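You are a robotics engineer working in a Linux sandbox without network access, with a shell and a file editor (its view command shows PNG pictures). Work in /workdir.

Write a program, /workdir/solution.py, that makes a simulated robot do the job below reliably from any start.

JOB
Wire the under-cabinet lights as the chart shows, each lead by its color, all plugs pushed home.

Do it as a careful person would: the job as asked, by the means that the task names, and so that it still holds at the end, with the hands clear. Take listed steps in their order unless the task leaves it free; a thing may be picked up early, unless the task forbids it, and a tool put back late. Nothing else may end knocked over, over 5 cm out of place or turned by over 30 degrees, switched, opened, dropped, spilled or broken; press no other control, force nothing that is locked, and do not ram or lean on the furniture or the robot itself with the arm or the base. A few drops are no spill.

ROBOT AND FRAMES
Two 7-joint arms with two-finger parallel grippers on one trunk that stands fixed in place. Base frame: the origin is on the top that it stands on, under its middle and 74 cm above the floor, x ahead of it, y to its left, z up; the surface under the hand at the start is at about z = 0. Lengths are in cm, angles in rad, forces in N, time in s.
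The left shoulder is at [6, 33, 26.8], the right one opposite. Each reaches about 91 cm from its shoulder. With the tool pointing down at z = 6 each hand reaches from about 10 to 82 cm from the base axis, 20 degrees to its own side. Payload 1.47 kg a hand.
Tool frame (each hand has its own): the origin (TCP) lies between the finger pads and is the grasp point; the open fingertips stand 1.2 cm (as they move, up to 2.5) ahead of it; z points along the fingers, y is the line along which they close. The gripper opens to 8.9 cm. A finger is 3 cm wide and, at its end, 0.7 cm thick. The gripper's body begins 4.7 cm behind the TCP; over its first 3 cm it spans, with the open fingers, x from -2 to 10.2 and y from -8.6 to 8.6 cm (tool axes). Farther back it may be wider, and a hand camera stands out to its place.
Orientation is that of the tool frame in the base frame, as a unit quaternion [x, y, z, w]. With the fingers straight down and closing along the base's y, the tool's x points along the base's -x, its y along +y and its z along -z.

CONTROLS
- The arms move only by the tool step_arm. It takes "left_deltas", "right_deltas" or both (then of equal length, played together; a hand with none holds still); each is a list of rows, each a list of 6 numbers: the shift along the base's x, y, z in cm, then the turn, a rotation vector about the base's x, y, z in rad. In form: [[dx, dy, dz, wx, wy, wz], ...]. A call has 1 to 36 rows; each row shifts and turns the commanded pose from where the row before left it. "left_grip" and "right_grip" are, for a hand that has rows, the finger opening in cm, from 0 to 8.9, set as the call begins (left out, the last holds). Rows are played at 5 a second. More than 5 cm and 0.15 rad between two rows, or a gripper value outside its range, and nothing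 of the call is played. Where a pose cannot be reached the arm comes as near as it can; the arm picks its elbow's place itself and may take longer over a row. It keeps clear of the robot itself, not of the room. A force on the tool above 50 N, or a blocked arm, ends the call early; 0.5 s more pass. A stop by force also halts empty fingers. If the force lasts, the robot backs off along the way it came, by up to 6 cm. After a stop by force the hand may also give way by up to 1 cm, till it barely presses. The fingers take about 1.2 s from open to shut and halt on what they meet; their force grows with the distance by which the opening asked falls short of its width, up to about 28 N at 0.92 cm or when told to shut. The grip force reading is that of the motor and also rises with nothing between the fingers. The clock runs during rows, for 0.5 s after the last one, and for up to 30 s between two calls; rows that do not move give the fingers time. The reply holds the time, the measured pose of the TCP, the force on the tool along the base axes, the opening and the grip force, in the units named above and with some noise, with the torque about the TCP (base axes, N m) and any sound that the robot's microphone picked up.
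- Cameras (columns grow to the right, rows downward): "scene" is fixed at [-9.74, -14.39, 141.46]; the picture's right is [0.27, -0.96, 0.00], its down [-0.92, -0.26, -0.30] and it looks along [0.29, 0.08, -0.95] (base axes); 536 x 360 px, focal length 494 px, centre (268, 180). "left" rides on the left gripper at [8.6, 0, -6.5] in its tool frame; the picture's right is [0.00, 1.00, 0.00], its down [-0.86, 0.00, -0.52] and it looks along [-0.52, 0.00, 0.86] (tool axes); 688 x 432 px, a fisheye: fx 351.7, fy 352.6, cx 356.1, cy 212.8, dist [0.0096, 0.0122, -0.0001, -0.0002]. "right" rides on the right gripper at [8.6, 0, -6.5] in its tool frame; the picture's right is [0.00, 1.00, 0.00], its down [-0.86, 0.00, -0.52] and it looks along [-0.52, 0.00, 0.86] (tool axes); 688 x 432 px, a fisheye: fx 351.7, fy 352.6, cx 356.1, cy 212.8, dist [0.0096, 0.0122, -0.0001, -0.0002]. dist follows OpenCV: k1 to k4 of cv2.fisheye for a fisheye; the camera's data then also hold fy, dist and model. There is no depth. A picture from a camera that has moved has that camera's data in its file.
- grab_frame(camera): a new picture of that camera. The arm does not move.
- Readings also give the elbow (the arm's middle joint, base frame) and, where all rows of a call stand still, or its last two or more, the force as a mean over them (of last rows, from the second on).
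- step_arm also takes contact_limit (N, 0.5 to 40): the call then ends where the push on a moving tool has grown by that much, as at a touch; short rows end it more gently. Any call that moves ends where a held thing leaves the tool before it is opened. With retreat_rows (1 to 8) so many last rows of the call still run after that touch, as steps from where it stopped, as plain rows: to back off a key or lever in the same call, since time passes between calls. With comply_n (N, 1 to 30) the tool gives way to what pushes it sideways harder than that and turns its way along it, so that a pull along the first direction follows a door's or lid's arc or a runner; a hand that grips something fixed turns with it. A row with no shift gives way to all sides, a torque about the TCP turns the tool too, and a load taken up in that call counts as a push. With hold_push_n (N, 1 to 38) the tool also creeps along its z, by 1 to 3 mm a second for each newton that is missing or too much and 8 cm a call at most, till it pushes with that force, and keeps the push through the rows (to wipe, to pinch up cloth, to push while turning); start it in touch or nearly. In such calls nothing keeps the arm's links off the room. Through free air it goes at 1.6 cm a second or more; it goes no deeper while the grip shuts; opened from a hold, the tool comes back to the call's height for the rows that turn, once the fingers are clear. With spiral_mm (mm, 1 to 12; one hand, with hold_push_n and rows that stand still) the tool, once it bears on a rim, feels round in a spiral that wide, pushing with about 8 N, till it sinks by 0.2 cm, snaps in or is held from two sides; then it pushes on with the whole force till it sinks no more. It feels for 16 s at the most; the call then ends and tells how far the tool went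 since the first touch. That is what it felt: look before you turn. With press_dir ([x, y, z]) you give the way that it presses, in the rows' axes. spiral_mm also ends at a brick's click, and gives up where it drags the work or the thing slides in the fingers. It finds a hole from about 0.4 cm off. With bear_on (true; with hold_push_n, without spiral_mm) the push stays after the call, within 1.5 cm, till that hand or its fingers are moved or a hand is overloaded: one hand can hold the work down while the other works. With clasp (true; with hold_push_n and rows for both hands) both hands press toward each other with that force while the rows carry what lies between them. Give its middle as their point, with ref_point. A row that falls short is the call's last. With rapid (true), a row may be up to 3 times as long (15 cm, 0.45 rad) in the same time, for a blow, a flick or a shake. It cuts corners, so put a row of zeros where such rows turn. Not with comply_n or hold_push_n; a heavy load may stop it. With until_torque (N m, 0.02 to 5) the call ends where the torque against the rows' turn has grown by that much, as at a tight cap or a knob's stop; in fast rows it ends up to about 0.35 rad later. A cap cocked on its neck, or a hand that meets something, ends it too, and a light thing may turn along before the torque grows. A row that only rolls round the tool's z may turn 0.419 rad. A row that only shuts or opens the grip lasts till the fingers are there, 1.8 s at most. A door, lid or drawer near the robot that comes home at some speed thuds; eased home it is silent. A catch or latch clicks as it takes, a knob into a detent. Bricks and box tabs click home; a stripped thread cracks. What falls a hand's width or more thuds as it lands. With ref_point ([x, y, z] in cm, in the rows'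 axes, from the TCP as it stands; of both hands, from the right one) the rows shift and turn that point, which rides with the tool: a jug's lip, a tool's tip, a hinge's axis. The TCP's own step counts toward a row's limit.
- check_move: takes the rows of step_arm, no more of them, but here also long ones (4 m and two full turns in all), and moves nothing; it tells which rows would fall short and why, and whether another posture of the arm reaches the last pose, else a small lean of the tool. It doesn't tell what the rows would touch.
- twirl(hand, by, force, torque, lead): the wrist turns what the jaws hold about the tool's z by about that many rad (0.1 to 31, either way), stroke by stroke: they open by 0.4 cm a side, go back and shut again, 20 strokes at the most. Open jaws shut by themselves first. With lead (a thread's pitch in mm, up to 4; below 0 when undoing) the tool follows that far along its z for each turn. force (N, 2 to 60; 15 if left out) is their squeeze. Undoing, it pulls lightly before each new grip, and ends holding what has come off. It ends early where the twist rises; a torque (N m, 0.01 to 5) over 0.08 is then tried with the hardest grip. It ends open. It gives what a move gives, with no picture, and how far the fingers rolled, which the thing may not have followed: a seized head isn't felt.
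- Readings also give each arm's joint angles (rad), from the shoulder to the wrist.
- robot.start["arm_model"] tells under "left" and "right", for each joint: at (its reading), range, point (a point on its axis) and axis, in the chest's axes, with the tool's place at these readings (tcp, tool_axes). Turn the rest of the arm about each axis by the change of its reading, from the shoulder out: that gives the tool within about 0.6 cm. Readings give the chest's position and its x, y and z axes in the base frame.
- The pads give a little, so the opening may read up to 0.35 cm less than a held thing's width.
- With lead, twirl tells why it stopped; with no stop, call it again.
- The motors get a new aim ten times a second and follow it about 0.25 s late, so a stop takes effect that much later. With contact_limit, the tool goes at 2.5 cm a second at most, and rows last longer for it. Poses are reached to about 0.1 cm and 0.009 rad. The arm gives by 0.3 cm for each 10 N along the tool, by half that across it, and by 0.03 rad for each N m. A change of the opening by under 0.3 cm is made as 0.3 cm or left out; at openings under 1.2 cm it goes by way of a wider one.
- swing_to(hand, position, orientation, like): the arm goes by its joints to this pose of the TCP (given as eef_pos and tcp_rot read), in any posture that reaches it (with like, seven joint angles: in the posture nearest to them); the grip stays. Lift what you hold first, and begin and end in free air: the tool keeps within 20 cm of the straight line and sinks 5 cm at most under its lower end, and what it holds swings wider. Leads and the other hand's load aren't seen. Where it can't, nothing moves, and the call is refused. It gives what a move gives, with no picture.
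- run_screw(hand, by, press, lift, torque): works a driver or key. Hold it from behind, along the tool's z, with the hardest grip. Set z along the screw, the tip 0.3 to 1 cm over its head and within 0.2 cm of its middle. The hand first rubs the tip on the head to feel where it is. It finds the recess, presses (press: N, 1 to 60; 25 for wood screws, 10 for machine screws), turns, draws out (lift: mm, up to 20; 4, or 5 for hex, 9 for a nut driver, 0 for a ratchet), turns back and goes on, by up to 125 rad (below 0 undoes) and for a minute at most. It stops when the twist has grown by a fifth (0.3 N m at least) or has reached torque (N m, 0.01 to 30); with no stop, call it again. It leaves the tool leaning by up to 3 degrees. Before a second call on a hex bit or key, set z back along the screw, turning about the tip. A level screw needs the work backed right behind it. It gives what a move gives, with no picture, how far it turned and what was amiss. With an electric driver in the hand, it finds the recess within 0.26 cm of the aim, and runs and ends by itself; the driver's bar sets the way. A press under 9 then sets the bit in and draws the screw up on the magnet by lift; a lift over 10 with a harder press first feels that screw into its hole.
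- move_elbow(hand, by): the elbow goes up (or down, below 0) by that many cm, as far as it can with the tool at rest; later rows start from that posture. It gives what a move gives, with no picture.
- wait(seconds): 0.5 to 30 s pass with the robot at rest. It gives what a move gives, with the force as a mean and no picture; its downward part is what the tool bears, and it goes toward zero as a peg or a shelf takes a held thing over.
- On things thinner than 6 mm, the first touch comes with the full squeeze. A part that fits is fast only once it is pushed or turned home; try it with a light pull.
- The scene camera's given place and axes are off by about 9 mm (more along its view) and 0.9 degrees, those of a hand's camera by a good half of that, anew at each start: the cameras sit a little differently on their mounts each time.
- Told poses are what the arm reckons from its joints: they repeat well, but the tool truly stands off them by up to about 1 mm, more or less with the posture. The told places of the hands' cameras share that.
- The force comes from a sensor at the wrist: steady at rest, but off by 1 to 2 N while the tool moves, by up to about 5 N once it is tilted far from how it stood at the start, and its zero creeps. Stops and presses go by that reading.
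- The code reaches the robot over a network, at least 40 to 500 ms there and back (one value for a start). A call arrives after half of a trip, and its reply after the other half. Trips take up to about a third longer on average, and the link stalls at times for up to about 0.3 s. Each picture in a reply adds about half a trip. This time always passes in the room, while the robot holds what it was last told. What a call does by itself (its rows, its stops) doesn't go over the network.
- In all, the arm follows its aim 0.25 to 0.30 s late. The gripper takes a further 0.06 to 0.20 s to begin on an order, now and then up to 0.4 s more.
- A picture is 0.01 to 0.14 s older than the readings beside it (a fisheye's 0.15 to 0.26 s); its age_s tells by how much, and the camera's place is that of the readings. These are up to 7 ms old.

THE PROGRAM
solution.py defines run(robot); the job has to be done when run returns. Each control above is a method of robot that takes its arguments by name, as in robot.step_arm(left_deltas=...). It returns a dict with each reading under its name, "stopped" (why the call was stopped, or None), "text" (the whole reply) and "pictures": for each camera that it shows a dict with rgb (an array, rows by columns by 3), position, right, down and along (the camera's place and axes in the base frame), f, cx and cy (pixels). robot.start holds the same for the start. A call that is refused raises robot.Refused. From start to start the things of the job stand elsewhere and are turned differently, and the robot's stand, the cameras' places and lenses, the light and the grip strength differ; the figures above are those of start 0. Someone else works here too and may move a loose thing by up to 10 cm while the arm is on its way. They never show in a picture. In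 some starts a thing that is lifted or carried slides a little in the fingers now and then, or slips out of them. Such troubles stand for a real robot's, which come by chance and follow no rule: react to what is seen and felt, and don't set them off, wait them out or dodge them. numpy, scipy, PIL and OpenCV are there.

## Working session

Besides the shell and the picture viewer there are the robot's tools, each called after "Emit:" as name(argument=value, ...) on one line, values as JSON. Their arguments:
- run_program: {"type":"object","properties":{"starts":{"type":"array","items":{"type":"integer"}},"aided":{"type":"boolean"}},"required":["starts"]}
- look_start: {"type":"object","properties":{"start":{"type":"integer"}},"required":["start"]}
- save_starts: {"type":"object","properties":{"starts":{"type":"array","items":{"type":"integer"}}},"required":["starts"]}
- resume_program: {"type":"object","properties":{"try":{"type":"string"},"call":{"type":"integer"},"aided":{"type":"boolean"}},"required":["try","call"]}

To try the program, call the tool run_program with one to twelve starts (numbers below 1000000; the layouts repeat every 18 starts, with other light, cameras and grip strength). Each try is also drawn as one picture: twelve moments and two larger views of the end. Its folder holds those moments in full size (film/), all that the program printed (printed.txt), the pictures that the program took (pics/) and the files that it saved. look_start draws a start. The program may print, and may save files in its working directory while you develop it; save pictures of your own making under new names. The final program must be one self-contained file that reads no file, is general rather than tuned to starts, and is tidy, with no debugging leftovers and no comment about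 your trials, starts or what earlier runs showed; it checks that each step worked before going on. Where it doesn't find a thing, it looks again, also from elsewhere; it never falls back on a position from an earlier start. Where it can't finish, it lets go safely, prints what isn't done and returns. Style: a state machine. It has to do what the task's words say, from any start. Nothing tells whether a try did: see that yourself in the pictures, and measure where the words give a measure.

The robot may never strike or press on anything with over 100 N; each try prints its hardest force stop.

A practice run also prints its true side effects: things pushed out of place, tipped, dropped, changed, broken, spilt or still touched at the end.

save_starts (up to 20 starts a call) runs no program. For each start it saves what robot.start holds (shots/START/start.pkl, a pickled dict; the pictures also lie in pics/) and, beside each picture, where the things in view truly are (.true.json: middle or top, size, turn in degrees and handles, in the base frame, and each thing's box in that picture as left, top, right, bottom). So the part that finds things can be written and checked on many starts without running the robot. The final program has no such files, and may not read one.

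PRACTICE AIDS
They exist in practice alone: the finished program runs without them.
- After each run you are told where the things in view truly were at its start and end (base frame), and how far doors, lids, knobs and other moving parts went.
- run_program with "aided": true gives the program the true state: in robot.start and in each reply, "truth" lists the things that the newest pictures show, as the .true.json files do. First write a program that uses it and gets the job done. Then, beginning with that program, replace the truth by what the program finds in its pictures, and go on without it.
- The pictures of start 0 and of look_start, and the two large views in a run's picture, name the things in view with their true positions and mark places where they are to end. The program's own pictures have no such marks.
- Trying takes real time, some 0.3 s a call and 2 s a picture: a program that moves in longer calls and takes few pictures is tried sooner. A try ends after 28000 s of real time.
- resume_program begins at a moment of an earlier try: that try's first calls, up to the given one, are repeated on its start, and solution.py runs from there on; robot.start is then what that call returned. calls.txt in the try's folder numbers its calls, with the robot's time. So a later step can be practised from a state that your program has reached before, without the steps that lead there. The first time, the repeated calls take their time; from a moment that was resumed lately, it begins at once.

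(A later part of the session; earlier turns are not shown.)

View /workdir/dev/m.png

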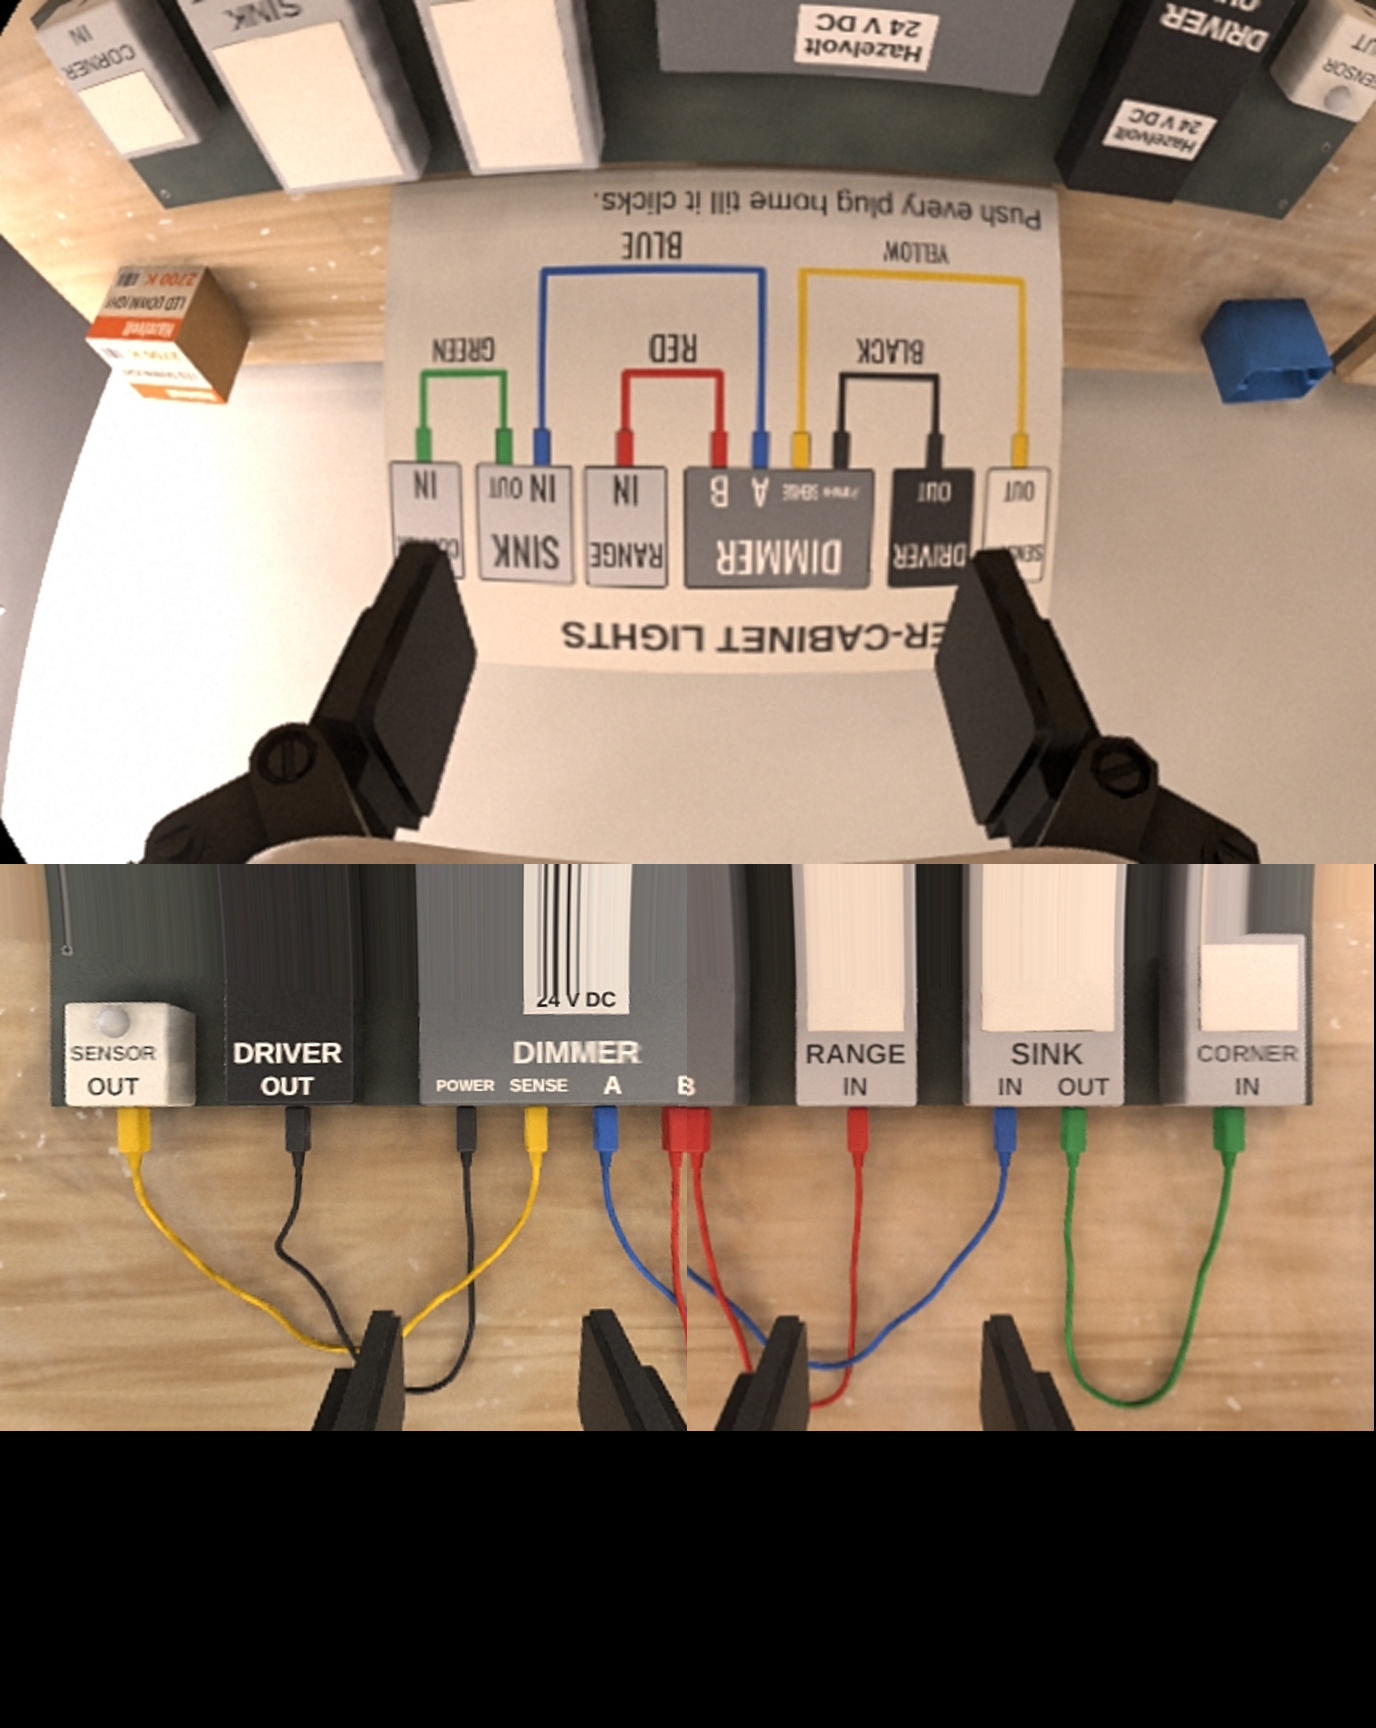

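```bash
cd /workdir; wc -l dev/main.py; sed -n 1,420p dev/main.py
```

```text
1387 dev/main.py
"""Wire the under-cabinet lights as the chart shows.

The hands find the board, calibrate their cameras on it, read the chart and locate the sockets.
Then plug after plug is picked from the bench, checked in the fingers and pushed home. A plug that
cannot be gripped where it lies is first pulled into the open. At the end every socket is inspected.

Lengths are in cm, angles in rad, all in the base frame. The "heading" of a hand is the direction of
its x axis (the camera's side) seen from above; a plug is held with its pin along the heading.
"""
from collections import Counter
from copy import copy
from dataclasses import dataclass, replace
from itertools import combinations, permutations, product

import cv2
import numpy as np
from scipy.optimize import least_squares
from scipy.sparse.csgraph import dijkstra
from scipy.spatial import ConvexHull, KDTree, distance_matrix
from scipy.spatial.transform import Rotation

# The robot.
SIDE = {'left': 1, 'right': -1}
OTHER_HAND = {'left': 'right', 'right': 'left'}
SHOULDER = {'left': np.array([6.0, 33.0]), 'right': np.array([6.0, -33.0])}
ELBOW_UP = [0.0, -0.5, 0.0, 2.4, 0.0, 1.2, 0.0]
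FINGERS_DOWN = Rotation.from_quat([1, 0, 0, 0])
CAMERA_MOUNT = np.array([8.6, 0.0, -6.5])
CAMERA_TILT = 0.542
WRIST_LENGTH = 25.0
WRIST_RANGE = 2.6           # how far the heading may turn from the line shoulder - wrist
SHOULDER_Z = 26.8
REACH = (21.5, 68.0)        # from the shoulder to the wrist
FINGERTIP = 2.5             # ahead of the TCP while the fingers are nearly shut
FINGER_HALF_WIDTH = 1.5
FINGER_THICKNESS = 0.8
KNUCKLE_THICKNESS = 1.7     # of a finger at the height of the sockets, with its tip on the bench
OPEN_TIP_CORNER = (0.75, 1.02)      # of a wide open finger: how far outside its pad, and ahead of the TCP
UP = np.array([0.0, 0.0, 1.0])

# The plugs, measured from the middle of the body.
BODY_HALF = 1.3
PLUG_RADIUS = 0.6
PIN_TIP = 2.3
SLEEVE_END = -2.3
CORD_REACH = 30.0
RIM_RADIUS = 0.39           # of the bright ring round a socket's hole

# Handling.
WIDE_OPEN = 8.9
OPENING = 2.2
GRIP_Z = FINGERTIP + 0.2
HIGH_GRIP_Z = FINGERTIP + 0.55   # passes over cords that lie beside the plug
CARRY_Z = 8.0
TOUCH_FORCE = 5.0
PUSH_FORCE = 25.0
AIM_HIGH = 0.07             # a pin that meets the hole's upper rim slides in, on the lower rim it digs in
PULL_FORCE = 22.0           # the most with which a plug is drawn out of a socket
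MAX_ROUNDS = 60
MAX_MISSES = 11
PLUG_SCORE = 0.55           # the least match of a plug's outline; a perfect one is 1.45
HOLD_SCORE = 0.4            # the least agreement of a held plug's outline with its colour; a perfect one is 0.8
CLUTTER_COST = 6.0          # for each cm2 of other things under the fingers
POOR_GRIP = 3.0             # the cost from which a plug is rather drawn out by its cord
PLUG_GRIPS = (              # kind, place along the plug, opening, height, cost
    ('firm', -0.6, OPENING, GRIP_Z, 0.0), ('firm', -0.6, 1.8, GRIP_Z, 0.1), ('firm', -1.0, 1.8, GRIP_Z, 0.2),
    ('firm', -1.4, 1.8, GRIP_Z, 0.4), ('firm', -0.3, 1.8, GRIP_Z, 0.5), ('firm', -0.7, 1.8, HIGH_GRIP_Z, 0.6),
    ('body', -2.0, 1.8, GRIP_Z, 1.2), ('body', 0.4, 1.8, GRIP_Z, 1.2), ('body', 1.2, 1.8, GRIP_Z, 1.25),
    ('body', 2.0, 1.8, GRIP_Z, 1.3), ('body', -1.8, 1.8, HIGH_GRIP_Z, 1.5), ('body', 1.8, 1.8, HIGH_GRIP_Z, 1.5))
CALIBRATION_VIEWS = (       # distance, turn of the hand, tilt, roll
    (30, 1.2, 0.15, 0.0), (28, 0.0, 0.3, 0.0), (27, 0.4, 0.6, 0.3), (30, 0.8, 0.15, -0.35),
    (26, 1.5, 0.65, 0.0), (30, 2.0, 0.2, 0.35), (28, 2.4, 0.6, -0.2))

# Colours: a lead's log(r/g), log(b/g) against the bench, and what an ink absorbs of r, g, b.
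LEAD_CHROMA = {'yellow': (0.07, -1.2), 'red': (1.0, 0.1), 'blue': (-0.62, 0.81), 'green': (-0.93, -0.38)}
INKS = {'yellow': (0.1, 0.25, 1.0), 'red': (0.15, 1.0, 1.0), 'blue': (1.0, 0.7, 0.2),
        'green': (1.0, 0.35, 0.8), 'black': (1.0, 1.0, 1.0)}


# ---------------------------------------------------------------- geometry

def unit(angle):
    return np.array([np.cos(angle), np.sin(angle)])


def angle_of(vector):
    return float(np.arctan2(vector[1], vector[0]))


def wrap(angle):
    return (angle + np.pi) % (2 * np.pi) - np.pi


def distance(a, b):
    return float(np.linalg.norm(np.subtract(a, b)))


def distance_to_segment(point, a, b):
    share = np.clip((point - a) @ (b - a) / max((b - a) @ (b - a), 1e-9), 0, 1)
    return distance(point, a + share * (b - a))


def rectangle(centre, heading, back, front, half_width):
    """The corners of a rectangle that lies along heading."""
    local = np.array([[back, -half_width], [front, -half_width], [front, half_width], [back, half_width]])
    return centre + local @ np.array([unit(heading), unit(heading + np.pi / 2)])


def prism(outline, low, high):
    return np.array([[*corner, z] for corner in outline for z in (low, high)])


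def disc(radius):
    size = 2 * int(round(radius)) + 1
    return cv2.getStructuringElement(cv2.MORPH_ELLIPSE, (size, size))


def fill_hull(image, pixels):
    hull = cv2.convexHull(np.round(np.clip(pixels, -9000, 9000) * 16).astype(np.int32))
    return cv2.fillConvexPoly(image, hull, 1, shift=4)


@dataclass
class Pose:
    """A pose of the TCP; without pitch and roll the fingers point straight down."""
    pos: np.ndarray
    heading: float
    pitch: float = 0.0
    roll: float = 0.0

    @property
    def rot(self):
        return Rotation.from_euler('ZYX', [self.heading, self.pitch, self.roll]) * FINGERS_DOWN

    def at_height(self, z):
        return replace(self, pos=np.r_[self.pos[:2], z])

    def advanced(self, by):
        return replace(self, pos=self.pos + by * np.r_[unit(self.heading), 0.0])

    def azimuth(self, hand):
        wrist = self.pos - self.rot.apply([0, 0, WRIST_LENGTH])
        return angle_of(wrist[:2] - SHOULDER[hand])

    def twist(self, hand):
        return wrap(self.heading - self.azimuth(hand))


def camera_on(target, away, heading, tilt, roll=0.0):
    """The pose from which a hand's camera looks at target, leaning by tilt from straight down."""
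    pose = Pose(target, heading, tilt - CAMERA_TILT, roll)
    axis = np.array([-np.sin(CAMERA_TILT), 0.0, np.cos(CAMERA_TILT)])
    return replace(pose, pos=target - pose.rot.apply(CAMERA_MOUNT + away * axis))


def can_reach(hand, point, heading):
    arm = point - SHOULDER[hand]
    return REACH[0] < np.linalg.norm(arm) < REACH[1] and abs(wrap(heading - angle_of(arm))) < WRIST_RANGE


@dataclass
class Board:
    """The board's front: its middle, the direction into the sockets, and its length."""
    middle: np.ndarray
    heading: float
    length: float

    def point(self, depth, left, z):
        """Base coordinates of points so far behind the front and to the left of its middle."""
        depth, left, z = (a[..., None] for a in np.broadcast_arrays(depth, left, z))
        flat = self.middle + depth * unit(self.heading) + left * unit(self.heading + np.pi / 2)
        return np.concatenate([flat, z], -1)

    def depth(self, point):
        return (point[..., :2] - self.middle) @ unit(self.heading)

    def left(self, point):
        return (point[..., :2] - self.middle) @ unit(self.heading + np.pi / 2)

    def outline(self):
        return rectangle(self.middle, self.heading, -0.3, 25.0, self.length / 2 + 2)


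@dataclass(eq=False)
class Socket:
    pos: np.ndarray
    heading: float
    colour: str
    filled: bool = False
    snapped: bool = False   # its plug was heard going home
    jolts: int = 0          # the count of jolts when its plug was last pushed
    presses: int = 0        # how often its plug was pressed again

    def plug_centre(self):
        return self.pos[:2] - BODY_HALF * unit(self.heading)

    def plug_outline(self, cord=0.0):
        return rectangle(self.plug_centre(), self.heading, SLEEVE_END - cord, BODY_HALF, PLUG_RADIUS + 0.2)


@dataclass(eq=False)
class Plug:
    colour: str
    centre: np.ndarray
    heading: float
    score: float
    map: object             # the BenchMap or CordMap that shows it


@dataclass
class Grip:
    """Where to take a lead: 'firm' on the plug and fit for pushing, 'body' on the plug, or 'cord'."""
    kind: str
    point: np.ndarray
    heading: float
    along: float            # from the plug's middle towards its pin
    opening: float
    z: float
    cost: float             # how poor a choice it is
    slack: float = CORD_REACH   # how far it may be taken from the lead's other end
    flip: float = 0.0       # pi where the hand faces against the plug

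    def pose(self):
        return Pose(np.r_[self.point, self.z], self.heading + self.flip)

    def hold(self):
        return Hold(np.array([-self.along, 0.0, self.z - PLUG_RADIUS]))


@dataclass
class Hold:
    """How a plug sits in the fingers: its middle in the tool frame, and how far its nose dips."""
    centre: np.ndarray
    dip: float = 0.0

    def pose(self, tip, heading):
        """The hand's pose that holds the plug level with the tip of its pin at this point."""
        pose = Pose(tip, heading, -self.dip)
        return replace(pose, pos=tip - pose.rot.apply(self.centre + PIN_TIP * np.insert(unit(self.dip), 1, 0.0)))

    def fit_for_pushing(self):
        """Whether the fingers hold enough of the plug, and stay off the board when it is home."""
        edge = np.array([[FINGER_HALF_WIDTH, FINGERTIP], [FINGER_HALF_WIDTH, self.centre[2] - 1.5]])
        ahead = (edge - self.centre[[0, 2]]) @ unit(self.dip)
        return -0.4 < ahead.max() < BODY_HALF - 0.05 and 0.8 < self.centre[2] < FINGERTIP + 0.15 and self.dip < 0.55


# ---------------------------------------------------------------- camera and arms

class View:
    """A fisheye picture with its camera. A mount is a shift and a turn in the camera's own axes."""

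    def __init__(self, picture, tool, gap, mount):
        self.rgb = np.ascontiguousarray(picture['rgb'])
        u, _, v = np.linalg.svd(np.array([picture['right'], picture['down'], picture['along']], float).T)
        self.told_axes, self.told_eye = u @ v, np.array(picture['position'], float)
        self.focal = np.array([picture['f'], picture['fy']])
        self.middle = np.array([picture['cx'], picture['cy']])
        self.lens = np.r_[np.array(picture['dist'])[::-1], 1.0]
        self.set_mount(np.zeros(6) if mount is None else mount)
        self.tool, self.gap = tool, gap
        self.clear = self.unobstructed(40 if mount is None else 3)

    def set_mount(self, mount):
        self.eye = self.told_eye + self.told_axes @ mount[:3]
        self.axes = self.told_axes @ Rotation.from_rotvec(mount[3:]).as_matrix()

    def project(self, points):
        local = (points - self.eye) @ self.axes
        radius = np.hypot(local[..., 0], local[..., 1]) + 1e-12
        angle = np.arctan2(radius, local[..., 2])
        scale = angle * np.polyval(self.lens, angle ** 2) / radius
        return local[..., :2] * scale[..., None] * self.focal + self.middle

    def rays(self, pixels):
        """The directions of pixels in the camera's own axes."""
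        flat = (pixels - self.middle) / self.focal
        angle = radius = np.linalg.norm(flat, axis=-1) + 1e-12
        for _ in range(6):
            angle = radius / np.polyval(self.lens, angle ** 2)
        return np.concatenate([flat * (np.sin(angle) / radius)[..., None], np.cos(angle)[..., None]], -1)

    def unobstructed(self, margin):
        """The pixels that lie inside the lens's circle and are not hidden by the fingers."""
        hidden = np.zeros(self.rgb.shape[:2], np.uint8)
        parts = ((FINGERTIP, 0.8, FINGER_THICKNESS), (0.9, -1.6, 1.45), (-1.6, -4.0, 4.0))
        for side, (front, back, thickness) in product((1, -1), parts):
            corners = product((-FINGER_HALF_WIDTH, FINGER_HALF_WIDTH),
                              (side * self.gap / 2, side * (self.gap / 2 + thickness)), (front, back))
            fill_hull(hidden, self.project(self.tool.pos + self.tool.rot.apply(list(corners))))
        rows, columns = np.indices(hidden.shape)
        inside = np.hypot(columns - self.middle[0], rows - self.middle[1]) < 1.03 * self.focal[0]
        return (inside & (cv2.dilate(hidden, disc(margin)) == 0)).astype(np.uint8)

    def sample(self, points):
        """The colours at a grid of points, and which of the points are in plain view."""
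        pixels = self.project(points).astype(np.float32)
        colours = cv2.remap(self.rgb, pixels, None, cv2.INTER_CUBIC, borderMode=cv2.BORDER_REPLICATE)
        return colours, cv2.remap(self.clear, pixels, None, cv2.INTER_NEAREST) > 0


class Rig:
    """The robot with its latest readings."""

    def __init__(self, robot):
        self.robot = robot
        self.reply = robot.start
        self.mounts = {}
        self.popped = False         # a plug was heard leaving its socket
        self.jolts = 0              # touches, tugs and leads moved so far; any of them may have loosened a plug

    def call(self, control, **arguments):
        self.reply = control(**arguments)
        self.popped |= self.heard('pop')
        self.jolts += self.heard('pop')

    def pose(self, hand):
        angles = (Rotation.from_quat(self.reply[f'{hand}_tcp_rot']) * FINGERS_DOWN.inv()).as_euler('ZYX')
        return Pose(np.array(self.reply[f'{hand}_eef_pos'], float), *angles)

    def gap(self, hand):
        return self.reply[f'{hand}_finger_gap']

    def force(self, hand):
        return np.array(self.reply[f'{hand}_contact_force'], float)

    def heard(self, sound):
        return sound in str(self.reply.get('heard'))

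    def is_at(self, hand, goal, tolerance):
        pose = self.pose(hand)
        return distance(pose.pos, goal.pos) < tolerance and (pose.rot * goal.rot.inv()).magnitude() < tolerance / 8

    def move(self, goals, limit=None, stride=3.0, tolerance=0.3):
        """Move hands in straight lines, turning each wrist the way that stays within its range."""
        def coordinates(hand, pose):
            return np.r_[pose.pos, pose.azimuth(hand) + pose.twist(hand), pose.pitch, pose.roll]

        ends = {hand: (coordinates(hand, self.pose(hand)), coordinates(hand, goal)) for hand, goal in goals.items()}
        count = 1 + int(max(max(distance(a[:3], b[:3]) / stride, np.abs(b - a)[3:].sum() / 0.13)
                            for a, b in ends.values()))
        rows = {}
        for hand, (a, b) in ends.items():
            poses = [Pose(c[:3], *c[3:]) for c in np.linspace(a, b, count + 1)]
            rows[hand] = [np.r_[q.pos - p.pos, (q.rot * p.rot.inv()).as_rotvec()].tolist()
                          for p, q in zip(poses, poses[1:])] + [[0.0] * 6] * 2
        options = {} if limit is None else {'contact_limit': limit}
        for first in range(0, count + 2, 36):
            self.call(self.robot.step_arm, **{f'{hand}_deltas': rows[hand][first:first + 36] for hand in rows},
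                      **options)
            if self.reply['stopped'] or any(np.linalg.norm(self.force(hand)) > 1.5 * TOUCH_FORCE for hand in goals):
                self.jolts += 1
            if self.reply['stopped']:
                return False
        return all(self.is_at(hand, goal, tolerance) for hand, goal in goals.items())

    def feel(self, hand, goal, stride=1.0):
        """Move one hand, stopping at a touch."""
        return self.move({hand: goal}, TOUCH_FORCE, stride)

    def haul(self, hand, goal):
        """Move a held lead; where it catches, go back a little so that it is slack again."""
        start = self.pose(hand)
        self.jolts += 1
        if self.feel(hand, goal):
            return True
        pose = self.pose(hand)
        share = 2.5 / max(distance(start.pos, pose.pos), 2.5)
        self.feel(hand, replace(pose, pos=pose.pos + share * (start.pos - pose.pos)))
        return False

    def settle(self, hand, goal):
        """Move one hand and take out the error that is left."""
        if self.feel(hand, goal) and not self.is_at(hand, goal, 0.08):
            self.feel(hand, goal)
        return self.is_at(hand, goal, 0.3)

    def swing(self, hand, goal):
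        """Go to a pose in free air by the joints, ending with the elbow up."""
        like = np.array(ELBOW_UP)
        like[0], like[6] = -SIDE[hand] * goal.azimuth(hand), SIDE[hand] * goal.twist(hand)
        try:
            self.call(self.robot.swing_to, hand=hand, position=goal.pos.tolist(),
                      orientation=goal.rot.as_quat().tolist(), like=like.tolist())
        except self.robot.Refused:
            return self.move({hand: goal}, tolerance=1.0)
        return self.is_at(hand, goal, 1.0)

    def set_grip(self, hand, opening):
        self.call(self.robot.step_arm, **{f'{hand}_deltas': [[0.0] * 6] * 5, f'{hand}_grip': opening})

    def push(self, hand, heading):
        """Push level along heading till the tool bears hard, giving way to the sides."""
        self.call(self.robot.step_arm, **{f'{hand}_deltas': [[*(0.12 * unit(heading)).tolist(), 0, 0, 0, 0]] * 36},
                  contact_limit=PUSH_FORCE, comply_n=3)

    def feel_for_hole(self, hand, heading):
        """Push level along heading, feeling round in a spiral."""
        self.call(self.robot.step_arm, **{f'{hand}_deltas': [[0.0] * 6] * 4}, hold_push_n=PUSH_FORCE,
                  spiral_mm=5, press_dir=[*unit(heading).tolist(), 0.0])

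    def look(self, hand):
        picture = self.robot.grab_frame(camera=hand)['pictures'][hand]
        return View(picture, self.pose(hand), self.gap(hand), self.mounts.get(hand))


# ---------------------------------------------------------------- finding the board, the sockets and the chart

def log_colours(rgb):
    return np.log(rgb.astype(np.float32) + 4)


def level_grid(centre, half, step, z):
    """Points on a level plane; rows run along x, columns along y."""
    x, y = np.meshgrid(*(c + np.arange(-h, h, step) for c, h in zip(centre, half)), indexing='ij')
    return np.dstack([x, y, np.full_like(x, z)])


def find_board(views):
    """The long grey and green plate that lies across the wooden bench, or None."""
```

```bash
cd /workdir; sed -n 420,900p dev/main.py
```

```text
    """The long grey and green plate that lies across the wooden bench, or None."""
    grid = level_grid((45, 0), (25, 75), 0.25, 2.0)
    plate, nearest = np.zeros(grid.shape[:2], bool), np.full(grid.shape[:2], np.inf)
    for view in views:
        rgb, seen = view.sample(grid)
        colours = cv2.GaussianBlur(log_colours(rgb), (0, 0), 1.0)
        warmth = colours[..., 0] - colours[..., 2]
        away = np.where(seen, np.linalg.norm(grid - view.eye, axis=-1), np.inf)
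        plate = np.where(away < nearest, warmth < np.percentile(warmth[seen], 70) - 0.18, plate)
        nearest = np.minimum(away, nearest)
    plate = cv2.morphologyEx(plate.astype(np.uint8), cv2.MORPH_CLOSE, disc(2))
    count, labels = cv2.connectedComponents(cv2.morphologyEx(plate, cv2.MORPH_OPEN, disc(10)))
    for label in np.argsort(-np.bincount(labels.ravel(), minlength=count)[1:])[:3] + 1:
        centre, size, degrees = cv2.minAreaRect(grid[labels == label][:, :2].astype(np.float32))
        heading = wrap(2 * np.radians(degrees + (90 if size[0] > size[1] else 0))) / 2
        if 50 < max(size) < 110 and 8 < min(size) < 36 and abs(heading) < 0.7:
            return Board(centre - min(size) / 2 * unit(heading), heading, max(size))
    return None


def peak_offset(patch):
    """Where a sharp peak lies in the 3 x 3 patch round it (row, column), or None."""
    slope = np.array([patch[2, 1] - patch[0, 1], patch[1, 2] - patch[1, 0]]) / 2
    mixed = (patch[2, 2] + patch[0, 0] - patch[0, 2] - patch[2, 0]) / 4
    curve = np.array([[patch[2, 1] + patch[0, 1] - 2 * patch[1, 1], mixed],
                      [mixed, patch[1, 2] + patch[1, 0] - 2 * patch[1, 1]]])
    return -np.linalg.solve(curve, slope) if np.linalg.eigvalsh(curve)[1] < -0.004 else None


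def track_corners(views, anchor):
    """The pixels of corners of the first view in all views (corner, view, 2), NaN where not found."""
    step, half, search = 0.07, 11, 34
    grid = level_grid(anchor[:2], (16, 24), step, anchor[2])
    greys, usable = [], []
    for view in views:
        rgb, seen = view.sample(grid)
        greys.append(cv2.GaussianBlur(rgb.mean(-1).astype(np.float32), (0, 0), 1.0))
        usable.append(cv2.erode(seen.astype(np.uint8), np.ones((2 * half + 3,) * 2, np.uint8)))
    edge = half + search
    inner = np.pad(usable[0][edge:-edge, edge:-edge], edge)
    corners = cv2.goodFeaturesToTrack(greys[0], 250, 0.002, 14, mask=inner, blockSize=13)
    corners = [] if corners is None else corners[:, 0].astype(int)
    tracks = np.full((len(corners), len(views), 2), np.nan)
    for track, (column, row) in zip(tracks, corners):
        template = greys[0][row - half:row + half + 1, column - half:column + half + 1]
        for index, view in enumerate(views):
            window = greys[index][row - edge:row + edge + 1, column - edge:column + edge + 1]
            match = cv2.matchTemplate(window, template, cv2.TM_CCOEFF_NORMED)
            a, b = np.unravel_index(match.argmax(), match.shape)
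            found = (row + a - search, column + b - search)
            if match[a, b] > 0.88 and 0 < min(a, b) and max(a, b) < 2 * search and usable[index][found]:
                offset = peak_offset(match[a - 1:a + 2, b - 1:b + 2].astype(float))
                if offset is not None and np.abs(offset).max() < 1:
                    track[index] = view.project(grid[found] + step * np.r_[offset, 0.0])
    return tracks[np.isfinite(tracks[..., 0]).sum(1) >= 4]


def intersect(eyes, directions, weights):
    """The points nearest to bundles of rays, and the vector by which each ray misses its point."""
    across = np.eye(3) - directions[..., :, None] * directions[..., None, :]
    weighted = across * weights[..., None, None]
    points = np.linalg.solve(weighted.sum(-3) + 1e-9 * np.eye(3), (weighted @ eyes[..., None]).sum(-3))[..., 0]
    return points, (across @ (points[..., None, :] - eyes)[..., None])[..., 0]


def fingertip_corners(views):
    """The outer front corners of the fingertips: where they are in the first view's scene, and their pixels."""
    view = copy(views[0])
    view.rgb = np.minimum(np.sort([other.rgb for other in views], axis=0)[-2], 110)    # only the fingers stay dark
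    span = np.arange(-0.45, 0.45, 0.01)

    def on_front(y, z):
        local = np.stack(np.broadcast_arrays(FINGER_HALF_WIDTH, y, z), -1)
        return view.tool.pos + local @ view.tool.rot.as_matrix().T

    def edge(y, z):
        slope = np.gradient(cv2.GaussianBlur(view.sample(on_front(y, z))[0].mean(-1), (0, 0), 2).mean(0))
        return np.average(span, weights=np.clip(slope - slope.max() / 2, 1e-9, None))

    corners, pixels = [], []
    for side in (1, -1):
        y, z = side * (view.gap / 2 + OPEN_TIP_CORNER[0]), OPEN_TIP_CORNER[1]
        found_y = y + side * edge(y + side * span, z - np.linspace(0.5, 1.2, 20)[:, None])
        found_z = z + edge(found_y - side * np.linspace(0.12, 0.42, 12)[:, None], z + span)
        corners.append(on_front(y, z))
        pixels.append(view.project(on_front(found_y, found_z)))
    return np.array(corners), np.array(pixels)


def calibrate(views, anchor):
    """The camera's true mount, or None.

    With the true mount the rays to each corner in the scene meet, and the wide open fingertips show where they are.
    """
    tracks = track_corners(views, anchor)
    if len(tracks) < 20:
        return None
    seen = np.isfinite(tracks[..., 0])
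    rays = [view.rays(np.nan_to_num(tracks[:, index])) for index, view in enumerate(views)]
    weights, tips = seen.astype(float), None

    def pixel_errors(mount):
        for view in views:
            view.set_mount(mount)
        eyes = np.array([view.eye for view in views])
        points, misses = intersect(eyes, np.stack([r @ view.axes.T for r, view in zip(rays, views)], 1), weights)
        return misses / np.linalg.norm(points[:, None] - eyes, axis=-1, keepdims=True) * views[0].focal[0]

    def residuals(mount):
        scene = pixel_errors(mount) * np.sqrt(weights)[..., None]
        fingers = [] if tips is None else 4 * (views[0].project(tips[0]) - tips[1]).ravel()
        return np.r_[scene.ravel(), fingers, mount[:3], mount[3:] / 0.02]

    mount = np.zeros(6)
    for scale in (8, 4, 2, 1, 0.8, 0.7, 0.6, 0.6):
        mount = least_squares(residuals, mount, x_scale=[1, 1, 1, 0.03, 0.03, 0.03], max_nfev=6).x
        errors = np.linalg.norm(pixel_errors(mount), axis=-1)
        weights = seen * (1e-6 + 1 / (1 + (errors / scale) ** 2) ** 2)
        if scale <= 1:
            tips = fingertip_corners(views)
    return mount if np.median(errors[seen]) < 0.9 and np.linalg.norm(mount[:3]) < 2.5 else None


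def hole_likeness(view, grid):
    """How clearly a view shows a dark disc in a lighter rim at each point of an upright grid, and where it sees."""
    step = distance(grid[0, 0], grid[0, 1])
    rgb, seen = view.sample(grid)
    light = cv2.GaussianBlur(np.log(rgb.mean(-1).astype(np.float32) + 12), (0, 0), 0.045 / step)

    def shifted(radius, angle):
        matrix = np.c_[np.eye(2), -radius / step * unit(angle)]
        return cv2.warpAffine(light, matrix, light.shape[::-1], borderMode=cv2.BORDER_REPLICATE)

    rims = [shifted(RIM_RADIUS, angle) - shifted(RIM_RADIUS / 2, angle) for angle in np.arange(16) * np.pi / 8]
    return np.sort(rims, 0)[:6].mean(0), cv2.erode(seen.astype(np.uint8), disc(0.45 / step))


def peaks_of(score, size, least):
    return (score == cv2.dilate(score, np.ones((size, size), np.uint8))) & (score > least)


def find_front(views, board):
    """The board as its clearest holes show it, and their height. None where too few of them lie on a line."""
    eyes, sightings = [], []
    for view in views:
        grid = board.point(0.0, *np.meshgrid(board.left(view.eye) + np.arange(-20, 20, 0.03), np.arange(1, 5.6, 0.03)))
        directions = grid[peaks_of(np.multiply(*hole_likeness(view, grid)), 31, 0.2)] - view.eye
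        if len(directions):
            eyes.append(view.eye)
            sightings.append(directions / np.linalg.norm(directions, axis=1, keepdims=True))
    candidates = []
    for a, b in combinations(range(len(eyes)), 2):
        pairs = np.array(list(product(sightings[a], sightings[b])))
        points, misses = intersect(np.array([eyes[a], eyes[b]]), pairs, np.ones(pairs.shape[:2]))
        for point in points[(np.linalg.norm(misses[:, 0], axis=1) < 0.1) & (np.abs(board.depth(points)) < 4)]:
            offsets = [np.linalg.norm(np.cross(rays, point - eye), axis=1) for eye, rays in zip(eyes, sightings)]
            nearest = np.array([rays[offset.argmin()] for rays, offset in zip(sightings, offsets)])
            agree = np.array([offset.min() < 0.2 for offset in offsets], float)
            candidates.append((agree.sum(), intersect(np.array(eyes), nearest, agree)[0]))
    holes = []
    for _, point in sorted(candidates, key=lambda candidate: -candidate[0]):
        if len(holes) < 14 and all(distance(point, hole) > 1.0 for hole in holes):
            holes.append(point)
    holes = np.array(holes)
    lines = [holes[np.linalg.norm(np.cross(holes - a, b - a), axis=1) / distance(a, b) < 0.25]
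             for a, b in combinations(holes, 2)]
    line = max(lines, key=len, default=[])
    if len(line) < 6:
        return None
    middle = line.mean(0)
    axis = np.linalg.svd((line - middle)[:, :2])[2][0]
    front = middle[:2] + ((board.middle - middle[:2]) @ axis) * axis
    return Board(front, wrap(2 * angle_of(axis) + np.pi) / 2, board.length), middle[2]


def find_holes(views, board, height, wanted):
    """The holes on which the views agree, from left to right. None unless just the wanted number stands out."""
    half = board.length / 2 + 2
    grid = board.point(0.0, *np.meshgrid(np.arange(half, -half, -0.03), height + np.arange(-0.75, 0.75, 0.03)))
    total, weights = 0.0, 1e-3
    for view in views:
        likeness, seen = hole_likeness(view, grid)
        weight = seen * (20 / np.linalg.norm(grid - view.eye, axis=-1)) ** 6
        total, weights = total + weight * likeness, weights + weight
    score = (total / weights)[18:-18]
    rows, columns = np.nonzero(peaks_of(score, 61, 0.0))
    clarity = np.r_[score[rows, columns], np.zeros(wanted + 1)]
    order = np.argsort(-clarity)
    if clarity[order[wanted - 1]] < max(2.5 * clarity[order[wanted]], 0.05):
        return None
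    return [board.point(0.0, board.left(grid[0, column]), height) for column in np.sort(columns[order[:wanted]])]


def read_chart(view, board):
    """The colours of the lead ends that the chart draws into its row of devices, from left to right, or None.

    Just under the devices, which it draws in the board's order, a level line cuts every lead twice.
    """
    step = 0.07
    left, z = np.meshgrid(np.arange(32, -32, -step), np.arange(0, 28, 2 * step))
    rgb, seen = view.sample(board.point(25.0, left, z))
    colours = cv2.GaussianBlur(log_colours(rgb), (0, 0), 1.0)
    ground = cv2.morphologyEx(colours, cv2.MORPH_CLOSE, np.ones((1, int(2.2 / step) | 1), np.uint8))
    off_paper = ground - np.median(ground[seen & (np.abs(left) < 12)], axis=0)
    on_paper = (np.ptp(off_paper, axis=-1) < 0.25) & (np.abs(off_paper.mean(-1)) < 0.6)
    absorbed = ground - colours
    inked = seen & on_paper & (absorbed.max(-1) > 0.5)
    names, inks = list(INKS), np.array([np.array(ink) / np.linalg.norm(ink) for ink in INKS.values()])
    votes = Counter()
    for row, strokes in zip(absorbed, inked):
        runs = np.flatnonzero(np.diff(np.r_[0, strokes, 0])).reshape(-1, 2)
        ends = tuple(names[(inks @ row[a:b].mean(0)).argmax()] for a, b in runs if (b - a) * step > 0.2)
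        if set(Counter(ends).values()) == {2}:
            votes[ends] += 1
    complete = [ends for ends in votes if len(ends) == 2 * len(INKS) and votes[ends] >= 8]
    return max(complete, key=votes.get, default=None)


# ---------------------------------------------------------------- finding and gripping plugs

class BenchMap:
    """A view laid out on a level plane, sorted into bench, metal and the colours of the leads.

    Solids are convex things, given by their corners, that hide the bench and are in the fingers' way.
    """

    def __init__(self, view, centre, half, step, z, solids):
        self.eye, self.step, self.z, self.solids = view.eye, step, z, solids
        grid = level_grid(centre, half, step, z)
        self.origin, self.shape = grid[0, 0, :2], grid.shape[:2]
        rgb, seen = view.sample(grid)
        self.seen = np.pad((seen & ~self.draw(self.on_plane(solid) for solid in solids))[1:-1, 1:-1], 1)
        contrast = self.against_bench(log_colours(rgb))
        chroma, light = contrast[..., [0, 2]] - contrast[..., [1]], contrast.mean(-1)
        leads = np.array(list(LEAD_CHROMA.values()), np.float32)
        lengths = np.linalg.norm(leads, axis=1)
        likeness = chroma @ (leads / lengths[:, None]).T
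        self.masks = {}
        for index, colour in enumerate(LEAD_CHROMA):
            least = (0.48 if colour == 'blue' else 0.35) * lengths[index]    # grey looks bluish on wood
            self.masks[colour] = self.seen & (likeness.argmax(-1) == index) & (likeness[..., index] > least)
        coloured = np.any(list(self.masks.values()), axis=0)
        grey = self.seen & ~coloured & (chroma[..., 1] - chroma[..., 0] > 0.2)
        dark = self.seen & ~coloured & (light < -0.62)
        sheen = grey & (light < -0.2) & self.thick(grey | dark, 0.4)     # a black plug's top is as light as a pin
        self.masks['black'] = dark | sheen
        self.leads = coloured | self.masks['black']
        self.metal = grey & ~self.leads
        self.bench = self.seen & ~self.leads & ~self.metal

    def against_bench(self, colours):
        """Log colours less that of the bare bench around them."""
        contrast = colours - (np.median(colours[self.seen], axis=0) if self.seen.any() else 0)
        bare = self.seen & (np.ptp(contrast, axis=-1) < 0.22) & (np.abs(contrast.mean(-1)) < 0.6)
        layers = np.dstack([contrast * bare[..., None], bare]).astype(np.float32)
        coarse = cv2.resize(layers, None, fx=self.step / 0.5, fy=self.step / 0.5, interpolation=cv2.INTER_AREA)
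        smooth = cv2.resize(cv2.GaussianBlur(coarse, (0, 0), 3.0), bare.shape[::-1])
        return contrast - smooth[..., :3] / (smooth[..., 3:] + 1e-3)

    def pixel(self, points):
        return ((points[..., :2] - self.origin) / self.step)[..., ::-1]

    def on_plane(self, points):
        """Where points above or below the plane appear on it."""
        return self.eye[:2] + (points - self.eye)[:, :2] * (self.eye[2] - self.z) / (self.eye[2] - points[:, 2:])

    def raised(self, image, z):
        """An image of this plane as it would lie on the plane at height z."""
        scale = (self.eye[2] - self.z) / (self.eye[2] - z)
        matrix = np.c_[scale * np.eye(2), (1 - scale) * self.pixel(self.eye)]
        return cv2.warpAffine(image, matrix, self.shape[::-1], flags=cv2.INTER_LINEAR | cv2.WARP_INVERSE_MAP)

    def draw(self, shapes):
        image = np.zeros(self.shape, np.uint8)
        for shape in shapes:
            fill_hull(image, self.pixel(shape))
        return image > 0

    def lookup(self, image, points):
        pixels = self.pixel(points).reshape(1, -1, 2).astype(np.float32)
        return cv2.remap(image, pixels, None, cv2.INTER_LINEAR).reshape(points.shape[:-1])

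    def grown(self, mask, by):
        return cv2.dilate(mask.astype(np.uint8), disc(by / self.step)) > 0

    def thick(self, mask, radius):
        """The parts of a mask that a disc of this radius fits into."""
        return self.grown(~self.grown(~mask, radius), radius)

    def silhouette(self, centre, heading, back, front, half_width, half_height=0.0):
        box = prism(rectangle(centre, heading, back, front, half_width), self.z - half_height, self.z + half_height)
        return self.on_plane(box)

    def template(self, centre, heading, reach):
        """The weights with which own colour, bench and metal speak for a plug that lies so."""
        span = np.arange(-reach, reach + 1) * self.step
        points = centre + np.dstack(np.meshgrid(span, span, indexing='ij'))

        def outside(*box):
            sides = ConvexHull(self.silhouette(centre, heading, *box)).equations
            return np.max([points @ side[:2] + side[2] for side in sides], axis=0)

        def within(beyond, margin=0.0):
            return np.clip(0.5 + (margin - beyond) / self.step, 0, 1)

        to_body = outside(-BODY_HALF, BODY_HALF, PLUG_RADIUS - 0.02, PLUG_RADIUS - 0.1)
        to_tail = outside(SLEEVE_END - 1.0, 0.0, 0.24)
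        body = within(to_body)
        tail = within(to_tail) * (1 - body)
        pin = within(outside(0.0, PIN_TIP, 0.26)) * (1 - body)
        rim = within(to_body, 0.5) * (1 - body) * (1 - within(to_tail, 0.2)) * (1 - pin)
        body, tail, pin, rim = (part / part.sum() for part in (body, tail, pin, rim))
        return np.dstack([body + 0.25 * tail - 0.2 * pin - 0.8 * rim, -body - 0.25 * tail - 0.1 * pin,
                          0.2 * pin]).astype(np.float32)

    def fit(self, colour, near, radius, headings):
        """The plug of this colour that best explains the map round near."""
        reach, play = int(3.4 / self.step), int(radius / self.step)
        layers = np.dstack([self.masks[colour], self.bench, self.metal]).astype(np.float32)
        patch = cv2.getRectSubPix(layers, (2 * (reach + play) + 1,) * 2, tuple(self.pixel(near)))
        fits = []
        for heading in headings:
            match = cv2.matchTemplate(patch, self.template(near, heading, reach), cv2.TM_CCORR)
            shift = (np.array(np.unravel_index(match.argmax(), match.shape)) - play) * self.step
            fits.append(Plug(colour, near + shift, heading, float(match.max()), self))
        return max(fits, key=lambda plug: plug.score)

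    def find_plugs(self, colour):
        """The plugs of this colour, the clearest first."""
        fill = cv2.GaussianBlur(self.masks[colour].astype(np.float32), (0, 0), 0.45 / self.step)
        peaks = np.argwhere((fill > 0.5) & (fill == cv2.dilate(fill, np.ones((int(1.5 / self.step),) * 2))))
        spots = []
        for spot in self.origin + self.step * peaks[np.argsort(-fill[tuple(peaks.T)])]:
            if len(spots) < 6 and all(distance(spot, other) > 1.0 for other in spots):
                spots.append(spot)
        rough = [self.fit(colour, spot, 1.3, np.arange(24) * np.pi / 12) for spot in spots]
        plugs = [self.fit(colour, plug.centre, 0.4, plug.heading + np.linspace(-0.18, 0.18, 13)) for plug in rough]
        return distinct(plug for plug in plugs if plug.score > PLUG_SCORE)

    def trace_cord(self, plug):
        """Points along the cord behind a plug, each with its heading towards the plug."""
        own = self.masks[plug.colour]
        evidence = cv2.GaussianBlur((own + 0.4 * (self.leads & ~own)).astype(np.float32), (0, 0), 0.12 / self.step)
        point, heading, cord = plug.centre + SLEEVE_END * unit(plug.heading), plug.heading, []
        turns = np.linspace(-0.4, 0.4, 17)
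        for _ in range(19):
            ahead = point - unit(heading + turns).T[:, None] * np.linspace(0.3, 1.4, 6)[:, None]
            support = self.lookup(evidence, ahead).mean(1) - 0.3 * turns ** 2
            if support.max() < 0.25:
                break
            heading += turns[support.argmax()]
            point = point - 0.5 * unit(heading)
            cord.append((point, heading))
        return cord

    def obstacles(self, plug):
        """What is in the fingers' way, apart from this plug and its cord: all of it, and the tall part of it."""
        own = self.draw([self.silhouette(plug.centre, plug.heading, -BODY_HALF - 0.25, BODY_HALF + 0.25, 0.82, 0.6),
                         rectangle(plug.centre, plug.heading, SLEEVE_END - 0.3, PIN_TIP + 0.4, 0.6),
                         *(rectangle(point, heading, -0.6, 0.6, 0.5) for point, heading in self.trace_cord(plug))])
        thick = self.thick(self.leads & ~own, 0.4)
        top = self.draw([rectangle(plug.centre, plug.heading, -BODY_HALF, BODY_HALF, 0.3)])
        foreign = self.leads & ~self.masks[plug.colour]
        other_cords = self.thick(foreign, 0.12)
        across = foreign & self.grown(other_cords & top, 1.7)
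        tall = thick | across | (self.metal & self.grown(thick, 1.1) & ~own) | self.draw(self.solids)
        return tall | (self.leads & ~own) | other_cords, tall

    def grips(self, plug):
        """All ways to take a plug, with the area of other things under the fingers in their cost."""
        everything, tall = self.obstacles(plug)
        clutter = {GRIP_Z: everything + 0.1 * ~self.seen, HIGH_GRIP_Z: tall + 0.1 * ~self.seen + 0.02 * everything}
        for kind, along, opening, z, cost in PLUG_GRIPS:
            point, reach = plug.centre + along * unit(plug.heading), FINGER_HALF_WIDTH + 0.1
            under = self.draw([rectangle(point, plug.heading, -reach, reach, opening / 2 + FINGER_THICKNESS)])
            cost += CLUTTER_COST * clutter[z][under].sum() * self.step ** 2
            yield Grip(kind, point, plug.heading, along, opening, z, cost)

    def room(self, plug):
        """A function that tells how far points are from the nearest other thing."""
        everything, _ = self.obstacles(plug)
        room = self.step * cv2.distanceTransform((self.seen & ~everything).astype(np.uint8), cv2.DIST_L2, 5)
        return lambda points: self.lookup(room, points)


class CordMap:
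    """The leads in space: the points of each colour on which several bench maps of the same ground agree."""

    def __init__(self, maps):
        heights = np.arange(0.2, 11, 0.2)
        self.step, self.points = maps[0].step, {}
        for colour in maps[0].masks:
            votes = [bench.masks[colour] - 2.0 * (bench.bench & ~bench.grown(bench.masks[colour], 0.1))
                     for bench in maps]
            votes = [cv2.GaussianBlur(vote.astype(np.float32), (0, 0), 1.0) for vote in votes]
            volume = np.array([sum(bench.raised(vote, z) for bench, vote in zip(maps, votes)) for z in heights])
            found = volume.max(0) > 2.0
            self.points[colour] = np.c_[maps[0].origin + self.step * np.argwhere(found),
                                        heights[volume[:, found].argmax(0)]]

    def course(self, colour, start):
        """Points on the lead that passes nearest to start, and how far along the lead each lies from there."""
        points = self.points[colour][::3]
        if len(points) == 0:
            return np.array([[*start, 0.0]]), np.zeros(1)
        gaps = distance_matrix(points, points)
        lengths = dijkstra(gaps * (gaps < 1.5), indices=np.linalg.norm(points[:, :2] - start, axis=1).argmin())
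        return points[np.isfinite(lengths)], lengths[np.isfinite(lengths)]

    def far_end(self, colour, start):
        points, lengths = self.course(colour, start)
        return points[lengths.argmax(), :2]

    def others(self, colour):
        return np.concatenate([points for other, points in self.points.items() if other != colour])

    def grips(self, plug):
        """All ways to take the cord of a plug, with the area of other things under the fingers in their cost."""
        points, lengths = self.course(plug.colour, plug.centre)
        own, others, opening = self.points[plug.colour], self.others(plug.colour), 1.8
        for spot, length in zip(points[::3], lengths[::3]):
            slack = lengths.max() - length
            if length > 4.0 and slack > 10.0:
                near = np.linalg.norm(points - spot, axis=1) < FINGER_HALF_WIDTH
                middle = points[near].mean(0)
                way = (lengths[near].mean() - lengths[near]) @ points[near]
                heading, z = angle_of(way), max(middle[2] - 1.2 + FINGERTIP, GRIP_Z - 0.05)
                ahead, aside = np.abs(np.array([unit(heading), unit(heading + np.pi / 2)])
                                      @ (np.r_[own, others] - middle)[:, :2].T)
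                under = (ahead < FINGER_HALF_WIDTH + 0.2) & (aside < opening / 2 + FINGER_THICKNESS + 0.2)
                under &= np.r_[own, others][:, 2] > z - FINGERTIP - 1.0
                under[:len(own)] &= aside[:len(own)] > opening / 2 - 0.2
                cost = (2.0 + 0.05 * length + abs(way[2]) / (np.linalg.norm(way) + 1e-9)
                        + CLUTTER_COST * under.sum() * self.step ** 2)
                yield Grip('cord', middle[:2], heading, -length, opening, z, cost, slack)

    def room(self, plug):
        """A function that tells how far points are from the nearest other lead."""
        tree = KDTree(self.others(plug.colour)[:, :2])
        return lambda points: tree.query(points)[0]


def distinct(plugs):
    """The clearest of the sightings of each plug, the clearest plug first."""
    kept = []
    for plug in sorted(plugs, key=lambda sighting: -sighting.score):
        if all(distance(plug.centre, other.centre) > 1.1 for other in kept):
            kept.append(plug)
    return kept


def held_outline(on_edge):
    """The outline that a held plug shows its camera: points (along, aside, up), normals, weights and sides.

    The side is 1 where the plug's colour lies inside the outline, -1 where it lies outside, and 0 at the bare pin.
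    """
    def top(aside):
        return 0.8 - aside if on_edge else 0.52

    ahead, behind, outward = (1, 0, 0), (-1, 0, 0), (0, 1, 0)
    half = [((1.26, aside, -top(aside)), ahead, 1, 1) for aside in (0.34, 0.42)]
    half += [((-1.43, aside, top(aside)), behind, 1, 1) for aside in (0.40, 0.46)]
    half += [((1.05, PLUG_RADIUS, up), outward, 1, 1) for up in (-0.2, 0.1)]
    half += [((along, 0.24, 0), outward, 0.5, 0) for along in (1.6, 1.85)]
    half += [((BODY_HALF, 0.06, 0.24), behind, 2, -1), ((2.26, 0.05, -0.13), ahead, 1, 0)]
    points, normals, weights, sides = (np.array(column * 2, float) for column in zip(*half))
    points[len(half):, 1] *= -1
    normals[len(half):, 1] *= -1
    return points, normals, weights / weights.sum(), sides


def colour_share(view, colour, point):
    """How much each pixel looks like a lead of this colour (0 to 1), against the bench that shows beyond point."""
    column, row = view.project(point).astype(int)
    colours = cv2.GaussianBlur(log_colours(view.rgb), (0, 0), 0.7)
    contrast = colours - np.median(colours[row - 110:row - 10, column - 100:column + 100], axis=(0, 1))
    if colour == 'black':
        return np.clip(-contrast.mean(-1) / 0.9 - 0.1, 0, 1)
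    lead = np.array(LEAD_CHROMA[colour], np.float32)
    share = (contrast[..., [0, 2]] - contrast[..., [1]]) @ lead / (lead @ lead)
    return np.clip(2 * share - (0.8 if colour == 'blue' else 0.1), 0, 1)
```

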